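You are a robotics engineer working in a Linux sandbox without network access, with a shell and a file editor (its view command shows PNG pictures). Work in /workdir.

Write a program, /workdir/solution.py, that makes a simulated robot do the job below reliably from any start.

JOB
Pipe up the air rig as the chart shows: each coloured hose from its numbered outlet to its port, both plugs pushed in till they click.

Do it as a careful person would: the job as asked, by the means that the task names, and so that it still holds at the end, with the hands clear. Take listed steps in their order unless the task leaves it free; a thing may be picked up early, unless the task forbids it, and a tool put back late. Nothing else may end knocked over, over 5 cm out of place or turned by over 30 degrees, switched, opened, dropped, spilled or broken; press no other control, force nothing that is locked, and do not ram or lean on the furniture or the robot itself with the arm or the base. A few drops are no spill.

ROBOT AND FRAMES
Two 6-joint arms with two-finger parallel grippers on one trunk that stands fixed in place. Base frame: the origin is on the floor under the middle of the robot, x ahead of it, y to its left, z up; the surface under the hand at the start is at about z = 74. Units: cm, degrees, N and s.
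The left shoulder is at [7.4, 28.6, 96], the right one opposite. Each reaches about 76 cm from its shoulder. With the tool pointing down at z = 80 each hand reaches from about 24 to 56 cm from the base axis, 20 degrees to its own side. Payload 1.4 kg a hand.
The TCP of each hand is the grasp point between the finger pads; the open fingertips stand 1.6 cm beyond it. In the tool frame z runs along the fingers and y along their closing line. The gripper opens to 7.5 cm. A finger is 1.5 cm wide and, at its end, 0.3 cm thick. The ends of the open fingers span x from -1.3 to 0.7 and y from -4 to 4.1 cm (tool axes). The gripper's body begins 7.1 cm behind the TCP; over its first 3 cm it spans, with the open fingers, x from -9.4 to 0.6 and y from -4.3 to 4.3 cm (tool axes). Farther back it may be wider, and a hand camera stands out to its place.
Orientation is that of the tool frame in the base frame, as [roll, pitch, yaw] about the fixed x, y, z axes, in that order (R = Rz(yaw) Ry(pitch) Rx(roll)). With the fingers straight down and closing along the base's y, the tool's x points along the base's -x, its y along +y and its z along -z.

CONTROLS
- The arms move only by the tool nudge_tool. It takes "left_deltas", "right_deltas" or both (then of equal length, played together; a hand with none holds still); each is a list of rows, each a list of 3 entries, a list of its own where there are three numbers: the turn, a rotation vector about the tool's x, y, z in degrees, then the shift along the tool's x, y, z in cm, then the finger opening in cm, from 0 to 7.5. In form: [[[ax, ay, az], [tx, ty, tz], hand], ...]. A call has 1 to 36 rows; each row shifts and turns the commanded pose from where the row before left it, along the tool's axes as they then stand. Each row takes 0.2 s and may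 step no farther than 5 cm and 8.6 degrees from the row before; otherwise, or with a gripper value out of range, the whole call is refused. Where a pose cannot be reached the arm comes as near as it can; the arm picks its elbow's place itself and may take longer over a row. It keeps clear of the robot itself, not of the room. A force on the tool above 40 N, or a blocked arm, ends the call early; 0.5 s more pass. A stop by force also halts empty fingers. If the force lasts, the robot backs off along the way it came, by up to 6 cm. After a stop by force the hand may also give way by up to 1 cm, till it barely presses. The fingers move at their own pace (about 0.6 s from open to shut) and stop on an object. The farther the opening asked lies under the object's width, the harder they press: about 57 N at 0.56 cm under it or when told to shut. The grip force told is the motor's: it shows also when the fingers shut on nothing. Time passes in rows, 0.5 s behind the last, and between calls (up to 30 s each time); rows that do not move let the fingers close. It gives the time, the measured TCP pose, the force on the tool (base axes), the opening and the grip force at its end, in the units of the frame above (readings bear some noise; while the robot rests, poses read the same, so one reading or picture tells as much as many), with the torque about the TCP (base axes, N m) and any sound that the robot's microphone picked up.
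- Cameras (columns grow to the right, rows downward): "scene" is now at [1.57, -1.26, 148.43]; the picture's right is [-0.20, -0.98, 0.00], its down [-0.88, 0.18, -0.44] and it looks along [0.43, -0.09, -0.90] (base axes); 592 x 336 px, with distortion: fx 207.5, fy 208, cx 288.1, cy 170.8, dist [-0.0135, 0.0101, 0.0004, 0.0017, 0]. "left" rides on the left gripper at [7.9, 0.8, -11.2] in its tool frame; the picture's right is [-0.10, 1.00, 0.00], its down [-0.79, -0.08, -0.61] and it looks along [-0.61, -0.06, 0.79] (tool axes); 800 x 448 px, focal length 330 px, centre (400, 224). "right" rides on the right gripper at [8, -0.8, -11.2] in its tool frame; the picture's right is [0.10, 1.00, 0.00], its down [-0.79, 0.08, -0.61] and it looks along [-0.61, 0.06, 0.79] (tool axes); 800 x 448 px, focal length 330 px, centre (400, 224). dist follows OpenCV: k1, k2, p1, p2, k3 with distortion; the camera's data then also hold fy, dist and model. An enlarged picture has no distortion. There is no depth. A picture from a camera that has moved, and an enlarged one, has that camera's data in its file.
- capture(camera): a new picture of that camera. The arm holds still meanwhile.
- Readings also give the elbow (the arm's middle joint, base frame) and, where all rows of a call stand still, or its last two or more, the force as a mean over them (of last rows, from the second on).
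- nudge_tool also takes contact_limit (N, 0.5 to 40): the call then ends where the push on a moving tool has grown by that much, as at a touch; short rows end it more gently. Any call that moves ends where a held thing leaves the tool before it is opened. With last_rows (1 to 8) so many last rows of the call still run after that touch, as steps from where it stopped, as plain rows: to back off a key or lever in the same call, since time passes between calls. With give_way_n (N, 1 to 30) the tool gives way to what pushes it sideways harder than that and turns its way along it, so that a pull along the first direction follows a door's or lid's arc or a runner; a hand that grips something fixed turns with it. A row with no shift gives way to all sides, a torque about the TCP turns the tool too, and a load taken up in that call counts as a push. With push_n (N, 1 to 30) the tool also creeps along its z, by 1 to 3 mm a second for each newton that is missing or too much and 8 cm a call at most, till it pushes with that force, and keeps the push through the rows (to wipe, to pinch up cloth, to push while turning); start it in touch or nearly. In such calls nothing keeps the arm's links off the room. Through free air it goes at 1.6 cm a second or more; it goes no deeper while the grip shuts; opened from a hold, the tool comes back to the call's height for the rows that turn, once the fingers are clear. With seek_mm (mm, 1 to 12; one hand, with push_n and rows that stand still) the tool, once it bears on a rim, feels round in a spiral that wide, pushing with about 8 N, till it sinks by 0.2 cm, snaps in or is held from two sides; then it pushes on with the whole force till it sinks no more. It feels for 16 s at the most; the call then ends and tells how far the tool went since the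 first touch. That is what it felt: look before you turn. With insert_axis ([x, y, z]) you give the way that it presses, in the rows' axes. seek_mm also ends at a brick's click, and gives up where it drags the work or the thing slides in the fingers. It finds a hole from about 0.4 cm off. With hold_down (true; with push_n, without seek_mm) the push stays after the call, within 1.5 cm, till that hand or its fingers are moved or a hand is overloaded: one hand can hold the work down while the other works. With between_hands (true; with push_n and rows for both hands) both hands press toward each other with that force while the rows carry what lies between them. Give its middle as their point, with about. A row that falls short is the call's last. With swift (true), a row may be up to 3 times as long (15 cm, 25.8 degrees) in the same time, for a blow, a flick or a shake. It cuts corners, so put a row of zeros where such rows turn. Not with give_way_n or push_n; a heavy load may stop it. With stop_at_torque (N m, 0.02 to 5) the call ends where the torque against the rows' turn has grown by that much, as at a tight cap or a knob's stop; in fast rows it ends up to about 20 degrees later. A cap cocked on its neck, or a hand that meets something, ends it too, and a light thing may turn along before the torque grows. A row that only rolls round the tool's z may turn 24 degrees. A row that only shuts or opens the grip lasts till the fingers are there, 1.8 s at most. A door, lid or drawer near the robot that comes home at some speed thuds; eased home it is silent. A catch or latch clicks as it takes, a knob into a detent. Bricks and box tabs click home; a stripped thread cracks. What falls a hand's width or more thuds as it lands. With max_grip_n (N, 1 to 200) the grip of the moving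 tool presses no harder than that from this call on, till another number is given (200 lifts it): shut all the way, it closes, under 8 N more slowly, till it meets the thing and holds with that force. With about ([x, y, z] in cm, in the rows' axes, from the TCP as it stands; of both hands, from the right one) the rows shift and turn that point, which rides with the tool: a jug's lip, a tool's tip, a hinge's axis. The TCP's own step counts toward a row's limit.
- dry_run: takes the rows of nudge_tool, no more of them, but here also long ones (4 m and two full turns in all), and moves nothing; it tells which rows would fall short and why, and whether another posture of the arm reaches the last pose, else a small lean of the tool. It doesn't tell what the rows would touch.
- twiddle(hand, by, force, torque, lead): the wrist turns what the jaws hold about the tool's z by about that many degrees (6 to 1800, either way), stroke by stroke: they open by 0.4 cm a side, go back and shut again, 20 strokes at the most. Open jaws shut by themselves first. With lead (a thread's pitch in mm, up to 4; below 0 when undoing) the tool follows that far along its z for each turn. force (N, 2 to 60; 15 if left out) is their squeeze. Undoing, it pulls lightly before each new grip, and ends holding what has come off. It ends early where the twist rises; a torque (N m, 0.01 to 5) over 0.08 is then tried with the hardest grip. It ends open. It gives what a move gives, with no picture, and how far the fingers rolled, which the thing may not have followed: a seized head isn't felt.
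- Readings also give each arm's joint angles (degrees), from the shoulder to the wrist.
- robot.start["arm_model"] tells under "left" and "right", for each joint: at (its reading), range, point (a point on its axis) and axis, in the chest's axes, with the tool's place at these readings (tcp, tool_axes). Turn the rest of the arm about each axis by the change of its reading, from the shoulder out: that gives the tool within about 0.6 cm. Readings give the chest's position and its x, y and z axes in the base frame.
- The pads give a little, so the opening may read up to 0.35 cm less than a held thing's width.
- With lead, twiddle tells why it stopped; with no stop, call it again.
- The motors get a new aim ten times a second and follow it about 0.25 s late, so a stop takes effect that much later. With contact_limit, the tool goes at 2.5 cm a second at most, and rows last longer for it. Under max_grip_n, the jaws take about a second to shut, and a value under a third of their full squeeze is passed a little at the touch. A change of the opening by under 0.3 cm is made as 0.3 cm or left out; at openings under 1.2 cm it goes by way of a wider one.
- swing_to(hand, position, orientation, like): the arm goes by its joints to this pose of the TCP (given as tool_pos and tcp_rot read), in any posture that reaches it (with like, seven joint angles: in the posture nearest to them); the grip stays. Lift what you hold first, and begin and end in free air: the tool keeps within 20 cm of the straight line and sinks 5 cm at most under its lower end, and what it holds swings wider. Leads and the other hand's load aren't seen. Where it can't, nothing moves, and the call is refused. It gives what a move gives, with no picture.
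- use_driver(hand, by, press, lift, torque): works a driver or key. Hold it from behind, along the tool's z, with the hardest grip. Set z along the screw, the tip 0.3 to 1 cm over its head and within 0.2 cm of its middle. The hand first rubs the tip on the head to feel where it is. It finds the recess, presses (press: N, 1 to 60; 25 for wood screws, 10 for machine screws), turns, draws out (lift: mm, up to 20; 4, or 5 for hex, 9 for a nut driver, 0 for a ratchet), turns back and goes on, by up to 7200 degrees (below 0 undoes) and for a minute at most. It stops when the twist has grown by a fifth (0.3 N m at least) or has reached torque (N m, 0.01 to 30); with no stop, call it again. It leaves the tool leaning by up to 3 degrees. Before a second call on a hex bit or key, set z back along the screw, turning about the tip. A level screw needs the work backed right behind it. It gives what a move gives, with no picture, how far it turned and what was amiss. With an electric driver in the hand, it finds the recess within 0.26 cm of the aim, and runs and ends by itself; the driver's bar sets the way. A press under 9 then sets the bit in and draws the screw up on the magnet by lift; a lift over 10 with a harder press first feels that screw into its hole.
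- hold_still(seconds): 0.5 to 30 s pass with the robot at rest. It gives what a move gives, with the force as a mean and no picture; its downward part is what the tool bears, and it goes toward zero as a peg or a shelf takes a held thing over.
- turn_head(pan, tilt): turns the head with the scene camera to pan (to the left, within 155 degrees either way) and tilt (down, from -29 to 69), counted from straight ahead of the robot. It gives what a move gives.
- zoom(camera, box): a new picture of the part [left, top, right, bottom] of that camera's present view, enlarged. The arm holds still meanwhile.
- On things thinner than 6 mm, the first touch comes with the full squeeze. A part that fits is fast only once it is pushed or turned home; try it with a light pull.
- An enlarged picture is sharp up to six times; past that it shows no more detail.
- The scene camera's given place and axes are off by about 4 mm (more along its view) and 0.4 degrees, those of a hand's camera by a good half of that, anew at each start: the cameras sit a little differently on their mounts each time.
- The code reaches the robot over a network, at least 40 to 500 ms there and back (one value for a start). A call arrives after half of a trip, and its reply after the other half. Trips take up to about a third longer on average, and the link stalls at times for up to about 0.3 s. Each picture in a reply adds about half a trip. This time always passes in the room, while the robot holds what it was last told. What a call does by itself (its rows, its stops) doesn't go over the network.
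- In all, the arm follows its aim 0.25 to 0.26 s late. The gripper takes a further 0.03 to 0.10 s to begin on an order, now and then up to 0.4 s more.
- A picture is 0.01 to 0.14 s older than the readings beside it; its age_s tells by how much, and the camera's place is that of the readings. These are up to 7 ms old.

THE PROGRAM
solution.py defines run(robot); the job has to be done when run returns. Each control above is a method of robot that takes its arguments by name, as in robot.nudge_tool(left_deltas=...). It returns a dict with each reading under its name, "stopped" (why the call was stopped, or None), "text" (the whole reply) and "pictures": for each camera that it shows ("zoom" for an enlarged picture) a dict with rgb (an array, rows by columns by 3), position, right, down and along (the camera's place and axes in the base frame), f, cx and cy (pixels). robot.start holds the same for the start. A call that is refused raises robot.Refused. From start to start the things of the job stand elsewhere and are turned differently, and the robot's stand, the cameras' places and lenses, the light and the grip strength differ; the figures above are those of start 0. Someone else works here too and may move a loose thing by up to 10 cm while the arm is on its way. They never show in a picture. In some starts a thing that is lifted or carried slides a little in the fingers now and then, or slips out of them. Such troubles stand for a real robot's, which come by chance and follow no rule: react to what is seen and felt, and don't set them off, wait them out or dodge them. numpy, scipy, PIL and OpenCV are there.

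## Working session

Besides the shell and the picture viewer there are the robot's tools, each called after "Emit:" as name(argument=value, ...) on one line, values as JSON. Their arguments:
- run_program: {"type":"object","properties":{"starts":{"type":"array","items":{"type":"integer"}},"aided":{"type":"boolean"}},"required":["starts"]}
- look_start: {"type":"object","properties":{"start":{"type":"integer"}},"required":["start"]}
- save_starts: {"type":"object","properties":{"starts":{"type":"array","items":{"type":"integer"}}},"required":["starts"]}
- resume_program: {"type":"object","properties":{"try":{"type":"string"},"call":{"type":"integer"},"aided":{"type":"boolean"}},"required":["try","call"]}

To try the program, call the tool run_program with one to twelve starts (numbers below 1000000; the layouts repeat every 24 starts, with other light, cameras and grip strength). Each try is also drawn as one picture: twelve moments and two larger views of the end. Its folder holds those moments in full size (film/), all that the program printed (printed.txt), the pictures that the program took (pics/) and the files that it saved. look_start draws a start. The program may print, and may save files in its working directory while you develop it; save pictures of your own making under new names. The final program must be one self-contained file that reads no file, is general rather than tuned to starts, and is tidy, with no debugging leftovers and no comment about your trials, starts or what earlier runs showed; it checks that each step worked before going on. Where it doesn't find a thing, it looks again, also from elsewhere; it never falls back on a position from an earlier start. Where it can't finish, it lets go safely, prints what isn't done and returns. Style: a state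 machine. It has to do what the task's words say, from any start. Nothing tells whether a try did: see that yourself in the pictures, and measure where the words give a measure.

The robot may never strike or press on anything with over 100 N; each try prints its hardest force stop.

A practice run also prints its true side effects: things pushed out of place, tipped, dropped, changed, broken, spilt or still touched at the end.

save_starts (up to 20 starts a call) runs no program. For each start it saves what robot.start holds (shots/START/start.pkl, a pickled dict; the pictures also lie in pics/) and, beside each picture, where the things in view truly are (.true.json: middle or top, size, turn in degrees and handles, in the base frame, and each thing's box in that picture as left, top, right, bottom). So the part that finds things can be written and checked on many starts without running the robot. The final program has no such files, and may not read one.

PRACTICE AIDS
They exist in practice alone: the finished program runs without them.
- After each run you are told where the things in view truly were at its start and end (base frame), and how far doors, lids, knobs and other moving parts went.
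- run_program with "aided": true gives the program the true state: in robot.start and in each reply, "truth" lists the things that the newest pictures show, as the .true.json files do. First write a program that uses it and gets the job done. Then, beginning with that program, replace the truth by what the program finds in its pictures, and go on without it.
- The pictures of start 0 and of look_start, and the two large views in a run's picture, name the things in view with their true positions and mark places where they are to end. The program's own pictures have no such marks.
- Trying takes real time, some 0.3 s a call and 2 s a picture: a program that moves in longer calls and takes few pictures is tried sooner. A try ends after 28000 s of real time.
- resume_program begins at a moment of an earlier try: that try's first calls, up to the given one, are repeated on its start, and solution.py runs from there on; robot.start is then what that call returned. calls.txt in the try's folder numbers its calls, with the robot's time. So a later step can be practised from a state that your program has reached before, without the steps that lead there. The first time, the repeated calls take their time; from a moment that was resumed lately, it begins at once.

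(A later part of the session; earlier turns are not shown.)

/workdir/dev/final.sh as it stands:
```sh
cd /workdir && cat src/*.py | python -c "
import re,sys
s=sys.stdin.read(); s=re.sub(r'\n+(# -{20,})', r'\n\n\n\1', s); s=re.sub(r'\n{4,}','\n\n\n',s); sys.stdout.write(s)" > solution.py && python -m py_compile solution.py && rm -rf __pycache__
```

```bash
cd /workdir; sh dev/final.sh; wc -l solution.py; sed -n 1,560p solution.py | cut -c1-130 | head -c 29000
```

```text
1957 solution.py
"""Pipes up the air rig as its chart shows.

Both arms are calibrated on the rig's sockets with their hand cameras. Then the robot looks over the bench,
makes one move with one plug or hose, and looks again, until every socket has the plug that the chart gives it.

Units are cm, degrees and N; places are in the base frame unless said otherwise.
"""
import itertools
from collections import Counter, namedtuple

import cv2
import numpy as np
from scipy.optimize import linear_sum_assignment
from scipy.spatial.transform import Rotation

TABLE = 74.0
BENCH_TINT = np.array([1.05, 1.02, 0.93])
UP = np.array([0.0, 0.0, 1.0])
SIDES = {"left": 1, "right": -1}


class Trouble(Exception):
    """A step did not work; the state machine decides how to go on."""


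# ---------------------------------------------------------------- geometry

def turn(vector):
    """The rotation matrix of a rotation vector in degrees."""
    return cv2.Rodrigues(np.radians(np.asarray(vector, float)))[0]


def turn_vector(matrix):
    return Rotation.from_matrix(matrix).as_rotvec(degrees=True)


def unit(vector):
    return vector / (np.linalg.norm(vector, axis=-1, keepdims=True) + 1e-12)


def wrap(angle):
    return (angle + 180.0) % 360.0 - 180.0


def level(heading):
    """The level unit vector with this heading."""
    return np.array([np.cos(np.radians(heading)), np.sin(np.radians(heading)), 0.0])


def heading_of(vector):
    return np.degrees(np.arctan2(vector[1], vector[0]))


def frame(heading, pitch=0.0):
    """Axes whose x has this heading and rises by this pitch."""
    return turn([0, 0, heading]) @ turn([0, -pitch, 0])


def hand_axes(heading, tilt):
    """Tool axes with the fingers down, leaning forward by tilt, and the camera behind."""
    return frame(heading, tilt) @ np.diag([-1.0, 1.0, -1.0])


def poses_between(start, end, step, angle):
    """Evenly spaced poses after start, up to and with end."""
    swing = turn_vector(start[1].T @ end[1])
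    shift = end[0] - start[0]
    count = max(1, int(np.ceil(max(np.linalg.norm(shift) / step, np.linalg.norm(swing) / angle))))
    return [(start[0] + shift * k / count, start[1] @ turn(swing * k / count)) for k in range(1, count + 1)]


class Chain:
    """The kinematics of one arm."""
    JOINTS = [0, 1, 3, 4, 5, 6]

    def __init__(self, start, side):
        model = start["arm_model"][side]
        chest = np.array(start["chest position"], float)
        self.side = side
        self.at = np.array(model["at"], float)[self.JOINTS]
        self.range = np.array(model["range"], float)[self.JOINTS]
        self.axes = unit(np.array(model["axis"], float)[self.JOINTS])
        self.points = np.array(model["point"], float)[self.JOINTS] + chest
        self.tcp = np.array(model["tcp"], float) + chest
        self.tool = Rotation.from_matrix(np.array(model["tool_axes"], float).T).as_matrix()

    def links(self, q):
        """The tool's place and axes, and every joint's axis and a point on it."""
        rotation, shift = np.eye(3), np.zeros(3)
        axes, points = np.empty((6, 3)), np.empty((6, 3))
        for j in range(6):
            axes[j], points[j] = rotation @ self.axes[j], rotation @ self.points[j] + shift
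            rotation = rotation @ turn(self.axes[j] * (q[j] - self.at[j]))
            shift = points[j] - rotation @ self.points[j]
        return rotation @ self.tcp + shift, rotation @ self.tool, axes, points

    def pose(self, q):
        return self.links(q)[:2]

    def solve(self, pose, seed=None, margin=0.0):
        """The joint angles of a pose, or None where the arm does not reach it."""
        if seed is None:
            swing = -SIDES[self.side] * heading_of(pose[0] - self.points[0])
            seed = [swing, 45, 90, 40, 90, swing]
        q = np.array(seed, float)
        for _ in range(25):
            place, rotation, axes, points = self.links(q)
            error = np.r_[pose[0] - place, 20 * np.radians(turn_vector(pose[1] @ rotation.T))]
            if np.abs(error).max() < 1e-3:
                inside = (q >= self.range[:, 0] + margin) & (q <= self.range[:, 1] - margin)
                return q if inside.all() else None
            jacobian = np.vstack([np.cross(axes, place - points).T, 20 * axes.T])
            change = np.linalg.solve(jacobian.T @ jacobian + 1e-3 * np.eye(6), jacobian.T @ error)
            q += np.degrees(change) * min(1.0, 0.35 / np.abs(change).max())
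        return None


# ---------------------------------------------------------------- arms

class Arm:
    """One arm: its calibration, its last command, and moves that allow for joint friction."""
    STIFFNESS = np.array([80.0, 80.0, 70.0, 10.0, 10.0, 10.0])  # N m per radian
    BACKLASH = np.array([0.16, 0.0, 0.0, 0.0, 0.17, 0.0])  # either way, in the joints that bear no weight

    def __init__(self, robot, side):
        self.robot, self.side = robot, side
        self.chain = Chain(robot.start, side)
        self.offset = np.zeros(6)  # true joint angles less read ones
        self.mount = np.zeros(6)  # true camera turn and shift against the given ones
        self.base = np.zeros(3)  # true place of the whole arm against the given one
        self.q = np.array(robot.start[side + "_joint angles"], float)[Chain.JOINTS]
        self.opening = 7.5
        self.gains = np.ones(3)  # take the colour cast out of its pictures
        self.other = None
        self.adrift = False  # whether a stop has moved the commanded pose
        self.read(robot.start)
        self.aim = self.read_pose

    def read(self, reply, via=()):
        """Takes the readings of a reply, after a move by way of these joint angles."""
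        self.reply = reply
        place, angles = reply[self.side + "_tool_pos"], reply[self.side + "_tcp_rot"]
        self.read_pose = np.array(place, float), Rotation.from_euler("xyz", angles, degrees=True).as_matrix()
        rough = np.array(reply[self.side + "_joint angles"], float)[Chain.JOINTS]
        fine = self.chain.solve(self.read_pose, rough, margin=-5)
        for motors in [*via, rough if fine is None or np.abs(fine - rough).max() > 0.5 else fine]:
            self.q = np.clip(self.q, motors - self.BACKLASH, motors + self.BACKLASH)
        self.width = reply[self.side + "_width"]
        self.force = np.array(reply[self.side + "_wrist_force"], float)

    def links(self, q):
        """The tool's true place and axes, and the joints' axes and places, at these joint readings."""
        place, tool, axes, points = self.chain.links(q + self.offset)
        return place + self.base, tool, axes, points + self.base

    @property
    def pose(self):
        return self.links(self.q)[:2]

    def reaches(self, pose, elbow=30.0):
        """Whether the arm takes this pose with room to spare in every joint and its elbow bent."""
        q = self.chain.solve((pose[0] - self.base, pose[1]), margin=6.0)
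        return q is not None and q[2] > elbow

    def joints_for(self, pose):
        """The joint readings at which the tool truly has this pose."""
        for seed in (self.q + self.offset, None):
            q = self.chain.solve((pose[0] - self.base, pose[1]), seed)
            if q is not None:
                return q - self.offset
        raise Trouble("a pose is out of reach")

    def strain(self, q, point, force):
        """How far the commands must lead the joints for a point of the tool to push with a force."""
        place, tool, axes, points = self.links(q)
        return np.degrees(np.cross(axes, (place + tool @ point - points) / 100) @ force / self.STIFFNESS)

    def anchor(self):
        """After a stop of either arm, which shifts the commands of both, commands the pose where this one stands."""
        if self.adrift:
            self.aim = self.read_pose
            keys = "_tool_pos", "_tcp_rot", "_joint angles"
            place, angles, joints = (list(self.reply[self.side + key]) for key in keys)
            try:
                self.read(self.robot.swing_to(hand=self.side, position=place, orientation=angles, like=joints))
            except self.robot.Refused:
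                return
            self.adrift = bool(self.reply["stopped"])

    def play(self, commands, opening=None, still=2, via=(), **options):
        """Runs through joint commands; gives the reason of a stop, or None."""
        self.anchor()
        if opening is not None:
            self.opening = opening
        steps, last = [], self.aim
        for q in commands:
            steps += poses_between(last, self.chain.pose(q), 4.9, 8.5)
            last = steps[-1]
        steps += [last] * still
        for first in range(0, len(steps), 36):
            rows = []
            for place, axes in steps[first:first + 36]:
                rows.append([turn_vector(self.aim[1].T @ axes).tolist(),
                             (self.aim[1].T @ (place - self.aim[0])).tolist(), float(self.opening)])
                self.aim = place, axes
            self.read(self.robot.nudge_tool(**{self.side + "_deltas": rows}, **options), via)
            self.adrift = "out of reach" in self.reply["text"]
            if self.reply["stopped"]:
                self.aim = self.read_pose
                self.adrift = self.other.adrift = True
                return self.reply["stopped"]
        return None

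    @property
    def command(self):
        """The joint angles that the motors were last told."""
        q = self.chain.solve(self.aim, self.q, -10)
        return self.q if q is None else q

    def lag(self, q):
        """How far friction and play keep each joint behind a moving command; the shoulder's grows with its load."""
        span = np.linalg.norm((self.chain.pose(q)[0] - self.chain.points[0])[:2])
        return np.array([0.38, 0.027 * span, 0.8, 0.85, 0.7, 0.5]) + self.BACKLASH

    def move(self, *poses, opening=None, step=3.5):
        """Goes through the poses, along straight lines where the joints allow it."""
        path = [self.q]
        for pose in poses:
            first, last, start = path[-1], self.joints_for(pose), self.links(path[-1])[:2]
            count = len(poses_between(start, pose, step, 2 * step))
            for share in np.arange(1, count + 1) / count:
                blend = first + share * (last - first) + self.offset
                place = start[0] + share * (pose[0] - start[0]) - self.base
                straight = self.chain.solve((place, self.chain.pose(blend)[1]), blend)
                path.append((blend if straight is None else straight) - self.offset)
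        commands = [q + 0.85 * self.lag(q) * np.clip((q - before) / 0.2, -1, 1) for before, q in zip(path, path[1:])]
        stopped = self.play(commands, opening, via=path[1:-1])
        if stopped:
            raise Trouble("a move was stopped: " + stopped)

    def settle(self, pose, point=np.zeros(3), within=0.08, tries=5):
        """Creeps on until a point of the tool is where the pose puts it, or the hand bears on something."""
        for attempt in range(tries + 1):
            place, axes = self.pose
            error = np.linalg.norm(place + axes @ point - pose[0] - pose[1] @ point)
            there = error < within and np.linalg.norm(turn_vector(axes.T @ pose[1])) < 0.8
            if there or attempt == tries or self.force[2] > 11:
                return error
            command, way, lag = self.command, self.joints_for(pose) - self.q, self.lag(self.q)
            lead = np.maximum((command - self.q) * np.sign(way), 0.8 * lag)
            moving = np.abs(way) > [0.04, 0.04, 0.05, 0.1, 0.1, 0.2]
            goal = np.where(moving, self.q + 0.9 * way + np.sign(way) * np.minimum(lead, 2.2 * lag), command)
            stopped = self.play([(command + goal) / 2, goal], still=3)
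            if stopped:
                raise Trouble("a move was stopped: " + stopped)

    def stroke(self, start, end, last_push=0.0):
        """Goes to one pose and from there in a slow run to another. Every joint is kept moving
        all through the run, so that friction leaves the same error each time."""
        goal = self.joints_for(end)
        way = goal - self.joints_for(start)
        sign = np.where(way < 0, -1.0, 1.0)
        way, lead = sign * np.maximum(np.abs(way), 0.6), sign * self.lag(goal)
        run = [goal + lead - share * way for share in np.linspace(1, 0, 7)]
        push = [run[-1] + last_push / 2, run[-1] + last_push]
        stopped = self.play([goal - way - lead] * 4 + run + push, via=[goal - way])
        if stopped:
            raise Trouble("a move was stopped: " + stopped)

    def look(self, box=None):
        """A picture from this hand's camera, enlarged if a box is given."""
        if box is None:
            return View(self, self.robot.capture(camera=self.side)["pictures"][self.side])
        return View(self, self.robot.zoom(camera=self.side, box=[int(round(b)) for b in box])["pictures"]["zoom"])


class View:
    """A picture from a hand camera, placed by the arm's present calibration."""

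    def __init__(self, arm, picture):
        self.arm, self.q, self.opening = arm, arm.q.copy(), arm.width
        self.rgb = np.ascontiguousarray(picture["rgb"], np.uint8)
        self.smooth = self.labels = self.rig_labels = None
        self.f, self.centre = float(picture["f"]), np.array([picture["cx"], picture["cy"]], float) - 0.5
        place, axes = arm.read_pose
        given = Rotation.from_matrix(np.array([picture[k] for k in ("right", "down", "along")], float).T)
        self.given = axes.T @ (np.array(picture["position"], float) - place), axes.T @ given.as_matrix()
        self.slack = np.zeros(6)  # this picture's own share of the joint errors
        self.place_camera()

    def place_camera(self):
        self.tool = self.arm.links(self.q + self.slack)[:2]
        self.position = self.tool[0] + self.tool[1] @ (self.given[0] + self.given[1] @ self.arm.mount[3:])
        self.axes = self.tool[1] @ self.given[1] @ turn(self.arm.mount[:3])

    @property
    def colours(self):
        """The picture from 0 to 1, without its colour cast and with less grain."""
        if self.smooth is None:
            self.smooth = cv2.GaussianBlur(np.float32(self.rgb * self.arm.gains / 255), (0, 0), 0.6)
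        return self.smooth

    def sample(self, pixels, picture=None):
        """The picture's values at a two-dimensional array of pixels."""
        picture = self.colours if picture is None else picture
        return cv2.remap(picture, np.float32(pixels), None, cv2.INTER_LINEAR, borderMode=cv2.BORDER_REPLICATE)

    def balance(self):
        """Sets the camera's gains by the bench top, which fills the near half of this picture."""
        bench = np.median(self.rgb[:170, 100:700].reshape(-1, 3), axis=0)
        self.arm.gains = BENCH_TINT * bench.mean() / bench
        self.smooth = None

    def slopes(self, points):
        """How the pixels of points change with the arm's offsets, mount and base, and with the points."""
        local = (points - self.position) @ self.axes
        by_local = np.zeros((len(points), 2, 3))
        by_local[:, 0, 0] = by_local[:, 1, 1] = self.f / local[:, 2]
        by_local[:, :, 2] = -self.f * local[:, :2] / local[:, 2:] ** 2
        by_point = by_local @ self.axes.T
        _, _, axes, pivots = self.arm.links(self.q)
        axes, pivots = np.vstack([axes, self.axes.T]), np.vstack([pivots, [self.position] * 3])
        swings = np.cross(axes, points[:, None] - pivots) * np.pi / 180
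        shifts = np.broadcast_to(np.vstack([self.axes.T, np.eye(3)]), (len(points), 6, 3))
        return -np.einsum("nij,nkj->nik", by_point, np.hstack([swings, shifts])).reshape(-1, 15), by_point

    def depth(self, points):
        return (points - self.position) @ self.axes[:, 2]

    def project(self, points):
        local = (points - self.position) @ self.axes
        return self.f * local[..., :2] / np.maximum(local[..., 2:], 0.5) + self.centre

    def rays(self, pixels):
        flat = (np.asarray(pixels, float) - self.centre) / self.f
        return np.concatenate([flat, np.ones_like(flat[..., :1])], axis=-1) @ self.axes.T

    def on_level(self, pixels, height):
        """Where the rays of pixels meet a level plane."""
        rays = self.rays(pixels)
        return self.position + rays * (height - self.position[2]) / np.minimum(rays[..., 2:], -1e-3)

    def holds(self, pixels, border=0):
        size = np.array(self.rgb.shape[1::-1])
        return ((pixels >= border) & (pixels <= size - 1 - border)).all(axis=-1)


# ---------------------------------------------------------------- the rig

class Rig:
    """The rig's place, and the calibration of both arms on the blue rings of its sockets."""
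    SOCKETS = {"LID UP": 18.2, "LID DOWN": 13.2, "1": 7.6, "2": 3.8, "3": 0.0, "4": -3.8, "5": -7.6,
               "CLAMP SHUT": -13.8, "SWING OVER": -20.4, "SWING HOME": -25.4}  # leftward from outlet 3
    HEIGHT = TABLE + 3.55
    # how far an arm may be off: its joints, its camera's turn and shift, its base
    PRIOR = np.r_[[0.5, 0.5, 0.5, 2.5, 2.0, 2.5], [0.22] * 3, [0.15, 0.15, 0.45], [0.8, 0.3, 0.2]]
    SLACK = np.array([0.15, 0.08, 0.08, 0.15, 0.15, 0.15])  # and each joint in one picture
    FINGERTIPS = np.array([[0.57, -3.9, 1.27], [0.57, 3.9, 1.27]])  # as measure_fingertips sees them, tool axes

    def __init__(self, arms):
        self.arms = arms
        self.place = None  # x, y and heading at the ring of outlet 3
        self.sightings = []  # (view, socket names, pixels)
        self.fingertips = []  # (view, pixels)

    @property
    def axes(self):
        """Into the face, to the left and up."""
        return frame(self.place[2])

    def point(self, local):
        return np.array([self.place[0], self.place[1], self.HEIGHT]) + np.asarray(local, float) @ self.axes.T

    def local(self, points):
        return (points - self.point([0, 0, 0])) @ self.axes

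    def socket(self, name):
        return self.point([0, self.SOCKETS[name], 0])

    def find(self, view):
        """Adds a view whose rings alone tell which socket is which; says whether they do."""
        pixels = ring_blobs(view)
        names = self.name_rings(view.on_level(pixels, self.HEIGHT)) if len(pixels) >= 6 else {}
        if not names:
            return False
        pixels = pixels[list(names.values())]
        if self.place is None:
            offsets = np.array([self.SOCKETS[name] for name in names])
            x, y, _ = view.on_level(pixels, self.HEIGHT).mean(axis=0)
            self.place = np.array([x, y - offsets.mean(), 0.0])
        self.sightings.append((view, list(names), pixels))
        self.calibrate()
        self.sightings.pop()
        return self.add(view, reach=1.0)

    def name_rings(self, points):
        """Socket names for ring places, by their spacing; nothing unless one naming is clearly best."""
        offsets = np.array(list(self.SOCKETS.values()))
        namings = {}
        for i, j in itertools.permutations(range(len(points)), 2):
            line = points[i] - points[j]
            length = np.linalg.norm(line)
            if length < 8 or abs(heading_of(line) - 90) > 35:
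                continue
            along, beside = (points - points[j]) @ line / length, np.cross(points - points[j], line)[:, 2] / length
            for a, b in itertools.combinations(offsets, 2):
                if 0.75 < length / (a - b) < 1.33:
                    miss = np.hypot(along * (a - b) / length + b - offsets[:, None], beside)
                    pairs = tuple((s, miss[s].argmin()) for s in np.flatnonzero(miss.min(axis=1) < 0.5))
                    namings[pairs] = len(pairs)
        best = max(namings, key=namings.get, default=())
        rival = max((n for pairs, n in namings.items() if len(set(pairs) & set(best)) < 2), default=0)
        if len(best) < 6 or rival >= len(best):
            return {}
        return {list(self.SOCKETS)[s]: i for s, i in best}

    def add(self, view, names=SOCKETS, reach=0.6):
        """Measures the rings near where they are expected, and calibrates anew."""
        view.place_camera()
        seen = {name: self.measure_ring(view, name, reach) for name in names}
        seen = {name: pixel for name, pixel in seen.items() if pixel is not None}
        if len(seen) < 2:
            return False
        self.sightings.append((view, list(seen), np.array(list(seen.values()))))
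        self.calibrate()
        good = [name for name in seen if np.linalg.norm(view.project(self.socket(name)) - seen[name]) < 1.2]
        if len(good) < len(seen):
            self.sightings.pop()
            if len(good) >= 2:
                self.sightings.append((view, good, np.array([seen[name] for name in good])))
            self.calibrate()
        return len(good) >= 2

    def face_patch(self, view, name, half, cell, picture=None):
        """The picture of the face round a socket as seen from straight ahead, or None."""
        ticks = np.arange(-round(half / cell), round(half / cell) + 1) * cell
        left, up = np.meshgrid(ticks, ticks)
        pixels = view.project(self.point(np.dstack([0 * left, left + self.SOCKETS[name], up])))
        if not view.holds(pixels[len(ticks) // 2, len(ticks) // 2], 8):
            return None
        return view.sample(pixels, picture)

    def measure_ring(self, view, name, reach):
        """The pixel of a ring's middle, or None where it is not plainly seen."""
        cell = 0.04
        sight = self.socket(name) - view.position
        distance = np.linalg.norm(sight)
        if distance > 55 or sight @ self.axes[:, 0] < 0.45 * distance:
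            return None
        patch = self.face_patch(view, name, 1.2 + reach, cell)
        if patch is None:
            return None
        radius = np.hypot(*np.mgrid[-30:31, -30:31]) * cell
        blur = 0.9 * distance / view.f / cell
        ring = cv2.GaussianBlur(np.float32((radius > 0.75) & (radius < 1.0)), (0, 0), blur)
        score = cv2.matchTemplate(np.clip(blueness(patch), 0, 0.4), ring, cv2.TM_CCOEFF_NORMED)
        peak = peak_of(score)
        if peak is None or score.max() < 0.75:
            return None
        left, up = (peak - (len(score) - 1) / 2) * cell
        return view.project(self.point([0, left + self.SOCKETS[name], up]))

    def measure_fingertips(self, views):
        """Finds the open fingers' ends in views of one camera; they tell how it sits on the hand."""
        view = views[0]
        light = np.max([other.colours.max(axis=2) for other in views], axis=0)
        pixels, expected = [], view.project(view.tool[0] + self.FINGERTIPS @ view.tool[1].T)
        for pixel in np.int32(expected):
            (left, top), (right, bottom) = pixel - 28, pixel + 28
            window = cv2.resize(light[top:bottom, left:right], None, fx=4, fy=4, interpolation=cv2.INTER_CUBIC)
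            dark, bright = np.percentile(window, [3, 70])
            _, blobs, stats, _ = cv2.connectedComponentsWithStats(np.uint8(window < (dark + bright) / 2))
            finger = np.argwhere(blobs == 1 + stats[1:, cv2.CC_STAT_AREA].argmax())
            if dark > 0.6 * bright or finger[0, 0] == 0:
                return False
            pixels.append((finger[:960, ::-1].mean(axis=0) + 0.5) / 4 - 0.5 + [left, top])
        if abs(np.diff(pixels - expected, axis=0)[0, 1]) > 4:
            return False
        self.fingertips.append((view, np.array(pixels)))
        return True

    def calibrate(self):
        """Fits the rig's place and the errors of both arms to all the rings and fingertips seen."""
        arms = list(self.arms.values())
        prior = np.r_[self.PRIOR, self.PRIOR, 100.0, 100.0, 10.0]
        for _ in range(4):
            state = np.concatenate([np.r_[arm.offset, arm.mount, arm.base] for arm in arms] + [self.place])
            normal = np.diag(prior ** -2.0)
            pull = -normal @ np.r_[state[:30], 0, 0, state[32]]
            for view, pixels in self.fingertips:
                view.place_camera()
                points = view.tool[0] + self.FINGERTIPS @ view.tool[1].T
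                slopes = np.zeros((4, 33))
                slopes[:, 15 * arms.index(view.arm) + 6:][:, :6] = view.slopes(points)[0][:, 6:12]
                normal += slopes.T @ slopes / 0.7 ** 2
                pull += slopes.T @ (pixels - view.project(points)).ravel() / 0.7 ** 2
            for view, names, pixels in self.sightings:
                points = np.array([self.socket(name) for name in names])
                view.slack = np.zeros(6)
                view.place_camera()
                miss = (pixels - view.project(points)).ravel()
                by_arm, by_point = view.slopes(points)
                slopes = np.zeros((len(miss), 33))
                slopes[:, 15 * arms.index(view.arm):][:, :15] = by_arm
                slopes[:, 30:32] = by_point[:, :, :2].reshape(-1, 2)
                swing = np.cross(UP, points - self.point([0, 0, 0])) * np.pi / 180
                slopes[:, 32] = np.einsum("nij,nj->ni", by_point, swing).ravel()
                by_slack = by_arm[:, :6] * self.SLACK
                loose = by_slack @ by_slack.T
                noise = np.full(len(miss), 0.25 ** 2)
                left_over = noise * np.linalg.solve(loose + np.diag(noise), miss)
                weight = np.linalg.inv(loose + np.diag(noise + left_over ** 2))
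                normal += slopes.T @ weight @ slopes
                pull += slopes.T @ weight @ miss
                view.slack = self.SLACK * (by_slack.T @ weight @ miss)
            change = np.linalg.solve(normal, pull)
            state += change
            for arm, errors in zip(arms, state[:30].reshape(2, 15)):
                arm.offset, arm.mount, arm.base = np.split(errors, [6, 12])
            self.place = state[30:]
            if np.abs(change).max() < 0.02:
                break
        for view, _, _ in self.sightings:
            view.place_camera()


def blueness(rgb):
    return (rgb[..., 2] - rgb[..., 0]) / (rgb[..., 2] + rgb[..., 0] + 0.1)


def peak_of(score):
    """The column and row of a map's highest point, or None where that is at its edge."""
    row, column = np.unravel_index(score.argmax(), score.shape)
    if not (0 < row < score.shape[0] - 1 and 0 < column < score.shape[1] - 1):
        return None
    lines = score[row, column - 1:column + 2], score[row - 1:row + 2, column]
    return np.array([column, row]) + [(a - c) / (2 * (a - 2 * b + c) - 1e-9) for a, b, c in lines]


def ring_blobs(view):
    """The pixels of all blue rings in a picture."""
    blue = cv2.resize(blueness(view.colours), None, fx=3, fy=3, interpolation=cv2.INTER_CUBIC)
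    found = []
    for threshold in (0.08, 0.13, 0.19):
        contours, nesting = cv2.findContours(np.uint8(blue > threshold), cv2.RETR_CCOMP, cv2.CHAIN_APPROX_NONE)
        for index, inner in enumerate(contours):
            parent = nesting[0][index][3]
            if parent < 0 or len(inner) < 20:
                continue
            outer = contours[parent]
            middle, size, _ = cv2.fitEllipse(outer)
            pixel = (np.array(middle) + 0.5) / 3 - 0.5
            area = cv2.contourArea(outer)
            if (abs(area / (np.pi / 4 * size[0] * size[1] + 1) - 1) < 0.05 and cv2.contourArea(inner) > 0.15 * area
                    and all(np.linalg.norm(pixel - other) > 4 for other in found)):
                found.append(pixel)
    return np.array(found).reshape(-1, 2)


# ---------------------------------------------------------------- the chart
```

```bash
cd /workdir; cat src/25_chart.py src/30_plug.py
```

```text
# ---------------------------------------------------------------- the chart

OUTLETS = [name for name in Rig.SOCKETS if name.isdigit()]
PORTS = [name for name in Rig.SOCKETS if not name.isdigit()]
CHART_CELL = 0.1


def chart_patch(view, rig, heading):
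    """What stands behind the rig, leaning back like a chart with this heading, as seen from straight ahead."""
    left, up = np.meshgrid(np.arange(42, -36, -CHART_CELL), np.arange(30, 0, -CHART_CELL))
    points = np.dstack([0.37 * up, left, 0.93 * up]) @ frame(heading).T
    return view.sample(view.project(rig.point(points + [17, 0, TABLE - Rig.HEIGHT])))


def chart_bars(patch):
    """The left and right end of each colour's bar, or None unless they all stand in one column."""
    bars = {}
    for colour in sorted(COLOURS, key=lambda colour: colour == "black"):
        strength = cv2.morphologyEx(tint(patch, colour), cv2.MORPH_TOPHAT, np.ones((21, 1)))
        mask = cv2.morphologyEx(np.uint8(strength > 0.35), cv2.MORPH_OPEN, np.ones((3, 25)))
        count, blobs, stats, middles = cv2.connectedComponentsWithStats(mask)
        widths, heights = stats[:, cv2.CC_STAT_WIDTH], stats[:, cv2.CC_STAT_HEIGHT]
        fits = [k for k in range(1, count) if 90 < widths[k] < 200 and heights[k] < 28
                and all(abs(middles[k, 0] - ends[:, 0].mean()) < 40 and abs(middles[k, 1] - ends[:, 1].mean()) > 20
                        for ends in bars.values())]
        if not fits:
            return None
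        rows, columns = np.nonzero(blobs == max(fits, key=lambda k: strength[blobs == k].sum()))
        ends = np.array([columns.min(), columns.max()])
        bars[colour] = np.c_[ends, np.polyval(np.polyfit(columns, rows, 1), ends)]
    return bars


def shape_of(ink):
    """The ink of a word, stretched to a fixed size; the product of two such shapes tells how alike they are."""
    left, top, width, height = cv2.boundingRect(np.uint8(ink > 0.5))
    shape = cv2.resize(np.float32(ink[top:top + height, left:left + width]), (48, 16), interpolation=cv2.INTER_AREA)
    shape = cv2.GaussianBlur(shape, (0, 0), 1.2)
    return unit((shape - shape.mean()).ravel())


def printed(word):
    canvas = np.zeros((80, 260), np.uint8)
    return shape_of(cv2.putText(canvas, word, (10, 60), cv2.FONT_HERSHEY_SIMPLEX, 2, 255, 7) / 255)


def last_word(patch, ends):
    """The shape of the last word in the box to the right of a bar."""
    along, across = np.meshgrid(np.arange(1.03, 2.24, 0.004), np.arange(-0.12, 0.12, 0.004))
    way = ends[1] - ends[0]
    pixels = ends[0] + along[..., None] * way + across[..., None] * [0, way[0]]
    grey = cv2.remap(patch.mean(axis=2), np.float32(pixels), None, cv2.INTER_CUBIC)
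    dark, paper = np.percentile(grey, [2, 70])
    ink = np.clip((paper - grey) / (paper - dark + 1e-6), 0, 1)
    _, blobs, stats, _ = cv2.connectedComponentsWithStats(np.uint8(ink > 0.5))
    letters = np.isin(blobs, [k for k, (_, top, _, height, area) in enumerate(stats)
                              if top > 0 and 18 < height < 44 and area > 80])
    columns = np.flatnonzero(letters.any(axis=0))
    if len(columns) == 0:
        return np.zeros(48 * 16)
    gaps = np.flatnonzero(np.diff(columns) > 11)
    letters[:, :columns[gaps[-1] + 1 if len(gaps) else 0]] = False
    return shape_of(ink * cv2.dilate(np.uint8(letters), np.ones((3, 3))))


def chart_rows(view, rig):
    """The outlet, colour and port of those rows of the chart that a view shows plainly.
    The chart has a row for each outlet, in the order of their numbers."""
    patches = (chart_patch(view, rig, heading) for heading in range(-15, 16, 3))
    found = [(patch, bars) for patch in patches for bars in [chart_bars(patch)] if bars]
    if not found:
        return []
    patch, bars = min(found, key=lambda pair: abs(sum(ends[1, 1] - ends[0, 1] for ends in pair[1].values())))
    colours = sorted(bars, key=lambda colour: bars[colour][:, 1].mean())
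    words = np.array([printed(name.split()[-1]) for name in PORTS])
    likeness = np.array([words @ last_word(patch, bars[colour]) for colour in colours])
    rows, columns = linear_sum_assignment(-likeness)
    plain = likeness[rows, columns] > 0.7
    return [(OUTLETS[row], colours[row], PORTS[columns[row]]) for row in rows
            if plain[row] or plain.sum() == len(rows) - 1]

# ---------------------------------------------------------------- plugs

COLOURS = ("blue", "red", "yellow", "black", "green")
HOSE_RADIUS = 0.25
HOSE_LENGTH = 40.0
SLEEVE_RADIUS = 0.65
TIP = 3.03  # from the sleeve's middle to the tip of the nose
TAIL = 1.92  # and to where the hose begins
SEATED = 1.8  # and to the mouth of the socket that it is in


def tint(rgb, colour):
    """How much each pixel has of a hose colour, however bright the light; for black, how dark it is."""
    red, green, blue = np.moveaxis(np.log(rgb + np.float32(0.03)), -1, 0)
    if colour == "red":
        return red - green - 0.5 * np.abs(green - blue)
    if colour == "green":
        return green - np.maximum(red, blue)
    if colour == "blue":
        return blue - red
    if colour == "yellow":
        return np.minimum(red, green) - blue - 0.1
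    return -np.maximum(np.maximum(red, green), blue)


def plug_part(sides, *rings):
    """The corners of a convex part of the plug, from (place along the axis, radius) of its rings."""
    angles = (np.arange(sides) + 0.5) * 2 * np.pi / sides
    return np.vstack([np.c_[np.full(sides, x), r * np.cos(angles), r * np.sin(angles)] for x, r in rings])


PLUG_PARTS = [  # from the hose to the nose: corners, and whether it has the hose's colour
    (plug_part(12, (-TAIL - 1.0, HOSE_RADIUS), (-TAIL - 0.02, HOSE_RADIUS)), True),
    (plug_part(16, (-TAIL - 0.02, 0.34), (-TAIL, 0.34)), True),
    (plug_part(16, (-TAIL, 0.36), (-1.13, 0.47)), False),
    (plug_part(8, (-1.13, 0.704), (1.13, 0.704)), True),
    (plug_part(16, (1.13, 0.61), (1.63, 0.61)), False),
    (plug_part(16, (1.63, 0.3), (TIP - 0.2, 0.3), (TIP, 0.2)), False),
]


class Plug:
    """A plug's colour and pose: the middle of its sleeve, and axes with x toward the nose."""

    def __init__(self, colour, place, axes, score=0.0):
        self.colour, self.place, self.axes, self.score = colour, place, axes, score

    @property
    def heading(self):
        return heading_of(self.axes[:, 0])

    @property
    def pitch(self):
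        return np.degrees(np.arcsin(self.axes[2, 0]))

    @property
    def rise(self):
        """How far above the bench it lies."""
        return max(self.place[2] - TABLE - SLEEVE_RADIUS, 0.0)

    def point(self, along):
        return self.place + along * self.axes[:, 0]

    def varied(self, changes):
        """Places and axes near its own: shifted along, to the left and up, and turned about its left and up axes."""
        turns = Rotation.from_rotvec(np.c_[0 * changes[:, 0], changes[:, 3:]], degrees=True).as_matrix()
        return self.place + changes[:, :3] @ self.axes.T, self.axes @ turns

    def outline(self, view, spacing=0.14):
        """Points on the plug's edges that a view shows (plug axes), the edges' directions, and their kind:
        1 where the hose's colour lies inside the edge, -1 where it lies outside, 0 between greys."""
        camera = (view.position - self.place) @ self.axes
        parts = sorted(PLUG_PARTS,
                       key=lambda part: max(part[0][:, 0].min() - camera[0], camera[0] - part[0][:, 0].max()))
        hulls = []
        for corners, _ in parts:
            pixels = view.project(self.place + corners @ self.axes.T)
            order = cv2.convexHull(np.float32(pixels), returnPoints=False)[:, 0]
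            hulls.append((corners[order], pixels[order]))
        scale = view.f / np.linalg.norm(camera)
        found = []
        for k, (corners, pixels) in enumerate(hulls):
            lengths = np.linalg.norm(np.roll(pixels, -1, axis=0) - pixels, axis=1)
            marks = np.arange(spacing / 2, lengths.sum() / scale, spacing) * scale
            side = np.searchsorted(np.cumsum(lengths), marks)
            ways = (np.roll(corners, -1, axis=0) - corners)[side]
            points = corners[side] + ways * (1 - (np.cumsum(lengths)[side] - marks) / lengths[side])[:, None]
            spots = view.project(self.place + points @ self.axes.T)
            within = [depth_inside(other, spots) / scale for _, other in hulls]
            shown = points[:, 0] > -TAIL - 0.95
            for nearer in within[:k]:
                shown &= nearer < -0.03
            behind = np.zeros(len(points))
            for other in range(len(parts) - 1, k, -1):
                behind[within[other] > 0.02] = parts[other][1]
            kind = parts[k][1] - behind
            shown &= (kind != 0) | (not parts[k][1])
            found.append((points[shown], unit(ways[shown]), kind[shown]))
        return [np.concatenate(column) for column in zip(*found)]


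class HeldPlug(Plug):
    """A plug between the fingers, which hide its sides. The hand's camera sees its rims from behind and above."""
    RIMS = (  # place along the axis, radius, from and to which angle on both sides of the top, and kind of edge
        (-TAIL, HOSE_RADIUS, 0, 80, 1), (-TAIL, 0.35, 0, 130, 0), (-1.13, 0.47, 0, 35, -1), (-1.13, 0.64, 0, 50, 1),
        (-1.13, 0.64, 70, 150, 1), (1.13, 0.64, 0, 65, 1), (1.63, 0.6, 0, 40, 0), (2.9, 0.28, 0, 50, 0))

    def outline(self, view, spacing=0.07):
        marks = [(along, radius, side * angle, kind)
                 for along, radius, start, end, kind in self.RIMS for side in (-1, 1)
                 for angle in np.arange(np.radians(start) + spacing / radius / 2, np.radians(end), spacing / radius)]
        along, radius, angle, kind = np.transpose(marks)
        left, up = np.sin(angle), np.cos(angle)
        return np.c_[along, radius * left, radius * up], np.c_[0 * along, -up, left], kind


def depth_inside(polygon, spots):
    """How far spots lie inside a convex polygon; below zero outside it."""
    sides = unit(np.roll(polygon, -1, axis=0) - polygon)
    away = spots[:, None] - polygon
    return (sides[:, 0] * away[..., 1] - sides[:, 1] * away[..., 0]).min(axis=1)


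class Edges:
    """The edges of a view round a plug, blurred by some length, to hold poses of the plug against."""

    def __init__(self, view, plug, blur):
        self.view = view
        scale = view.f / np.linalg.norm(plug.place - view.position)
        middle = view.project(plug.place)
        self.corner = np.clip(middle - 6 * scale, 0, np.array(view.rgb.shape[1::-1]) - 8).astype(int)
        end = np.maximum(middle + 6 * scale, self.corner + 8).astype(int)
        crop = view.colours[self.corner[1]:end[1], self.corner[0]:end[0]]
        sigma = max(blur * scale, 0.5)
        layers = cv2.GaussianBlur(np.dstack([tint(crop, plug.colour), tint(crop, "black")]), (0, 0), sigma)
        slopes = [cv2.Sobel(layers, cv2.CV_32F, dx, 1 - dx) for dx in (1, 0)]
        self.slopes = np.dstack(slopes) * np.float32(np.hypot(sigma, 0.8) * 2.5 / 8)
        self.points, self.ways, self.kind = plug.outline(view)

    def scores(self, places, axes):
        """How well the outline lies on edges for each of many poses, from 0 to 1."""
        points = places[:, None] + self.points @ axes.transpose(0, 2, 1)
        pixels = self.view.project(points)
        ways = unit(self.view.project(points + 0.1 * self.ways @ axes.transpose(0, 2, 1)) - pixels)
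        slopes = self.view.sample(pixels - self.corner, self.slopes)
        inward = slopes[..., 2:] * ways[..., :1] - slopes[..., :2] * ways[..., 1:]
        hue = inward[..., 0] * self.kind
        grey = np.abs(inward[..., 1])
        fits = np.where(self.kind != 0, hue / (np.abs(hue) + 0.3), 0.6 * grey / (grey + 0.15))
        return (fits * self.view.holds(pixels, 1)).sum(axis=1) / np.where(self.kind != 0, 1.0, 0.6).sum()


def fit_plug(views, plug, spread, blurs=(0.2, 0.1, 0.04), draws=150):
    """The pose near a plug's that best suits the views. The spread says how far it may lie off, as in Plug.varied."""
    random = np.random.default_rng(0)
    spread = np.array(spread, float)
    mean, cover = np.zeros(5), np.diag(spread ** 2 + 1e-10)
    best = plug
    for blur in blurs:
        edges = [Edges(view, best, blur) for view in views]
        for _ in range(4):
            changes = np.vstack([mean, random.multivariate_normal(mean, cover, draws, method="cholesky")])
            scores = np.mean([edge.scores(*plug.varied(changes)) for edge in edges], axis=0)
            ranks = np.argsort(-scores + 0.002 * ((changes / (spread + 1e-5)) ** 2).sum(axis=1))
            elite = changes[ranks[:draws // 8]]
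            cover = 0.8 * (elite - mean).T @ (elite - mean) / len(elite) + 0.2 * cover
            mean = elite[:draws // 20].mean(axis=0)
        places, axes = plug.varied(mean[None])
        best = type(plug)(plug.colour, places[0], axes[0], np.mean([edge.scores(places, axes)[0] for edge in edges]))
        cover = cover + np.diag((0.15 * spread) ** 2) * blur / blurs[0]
    return best
```

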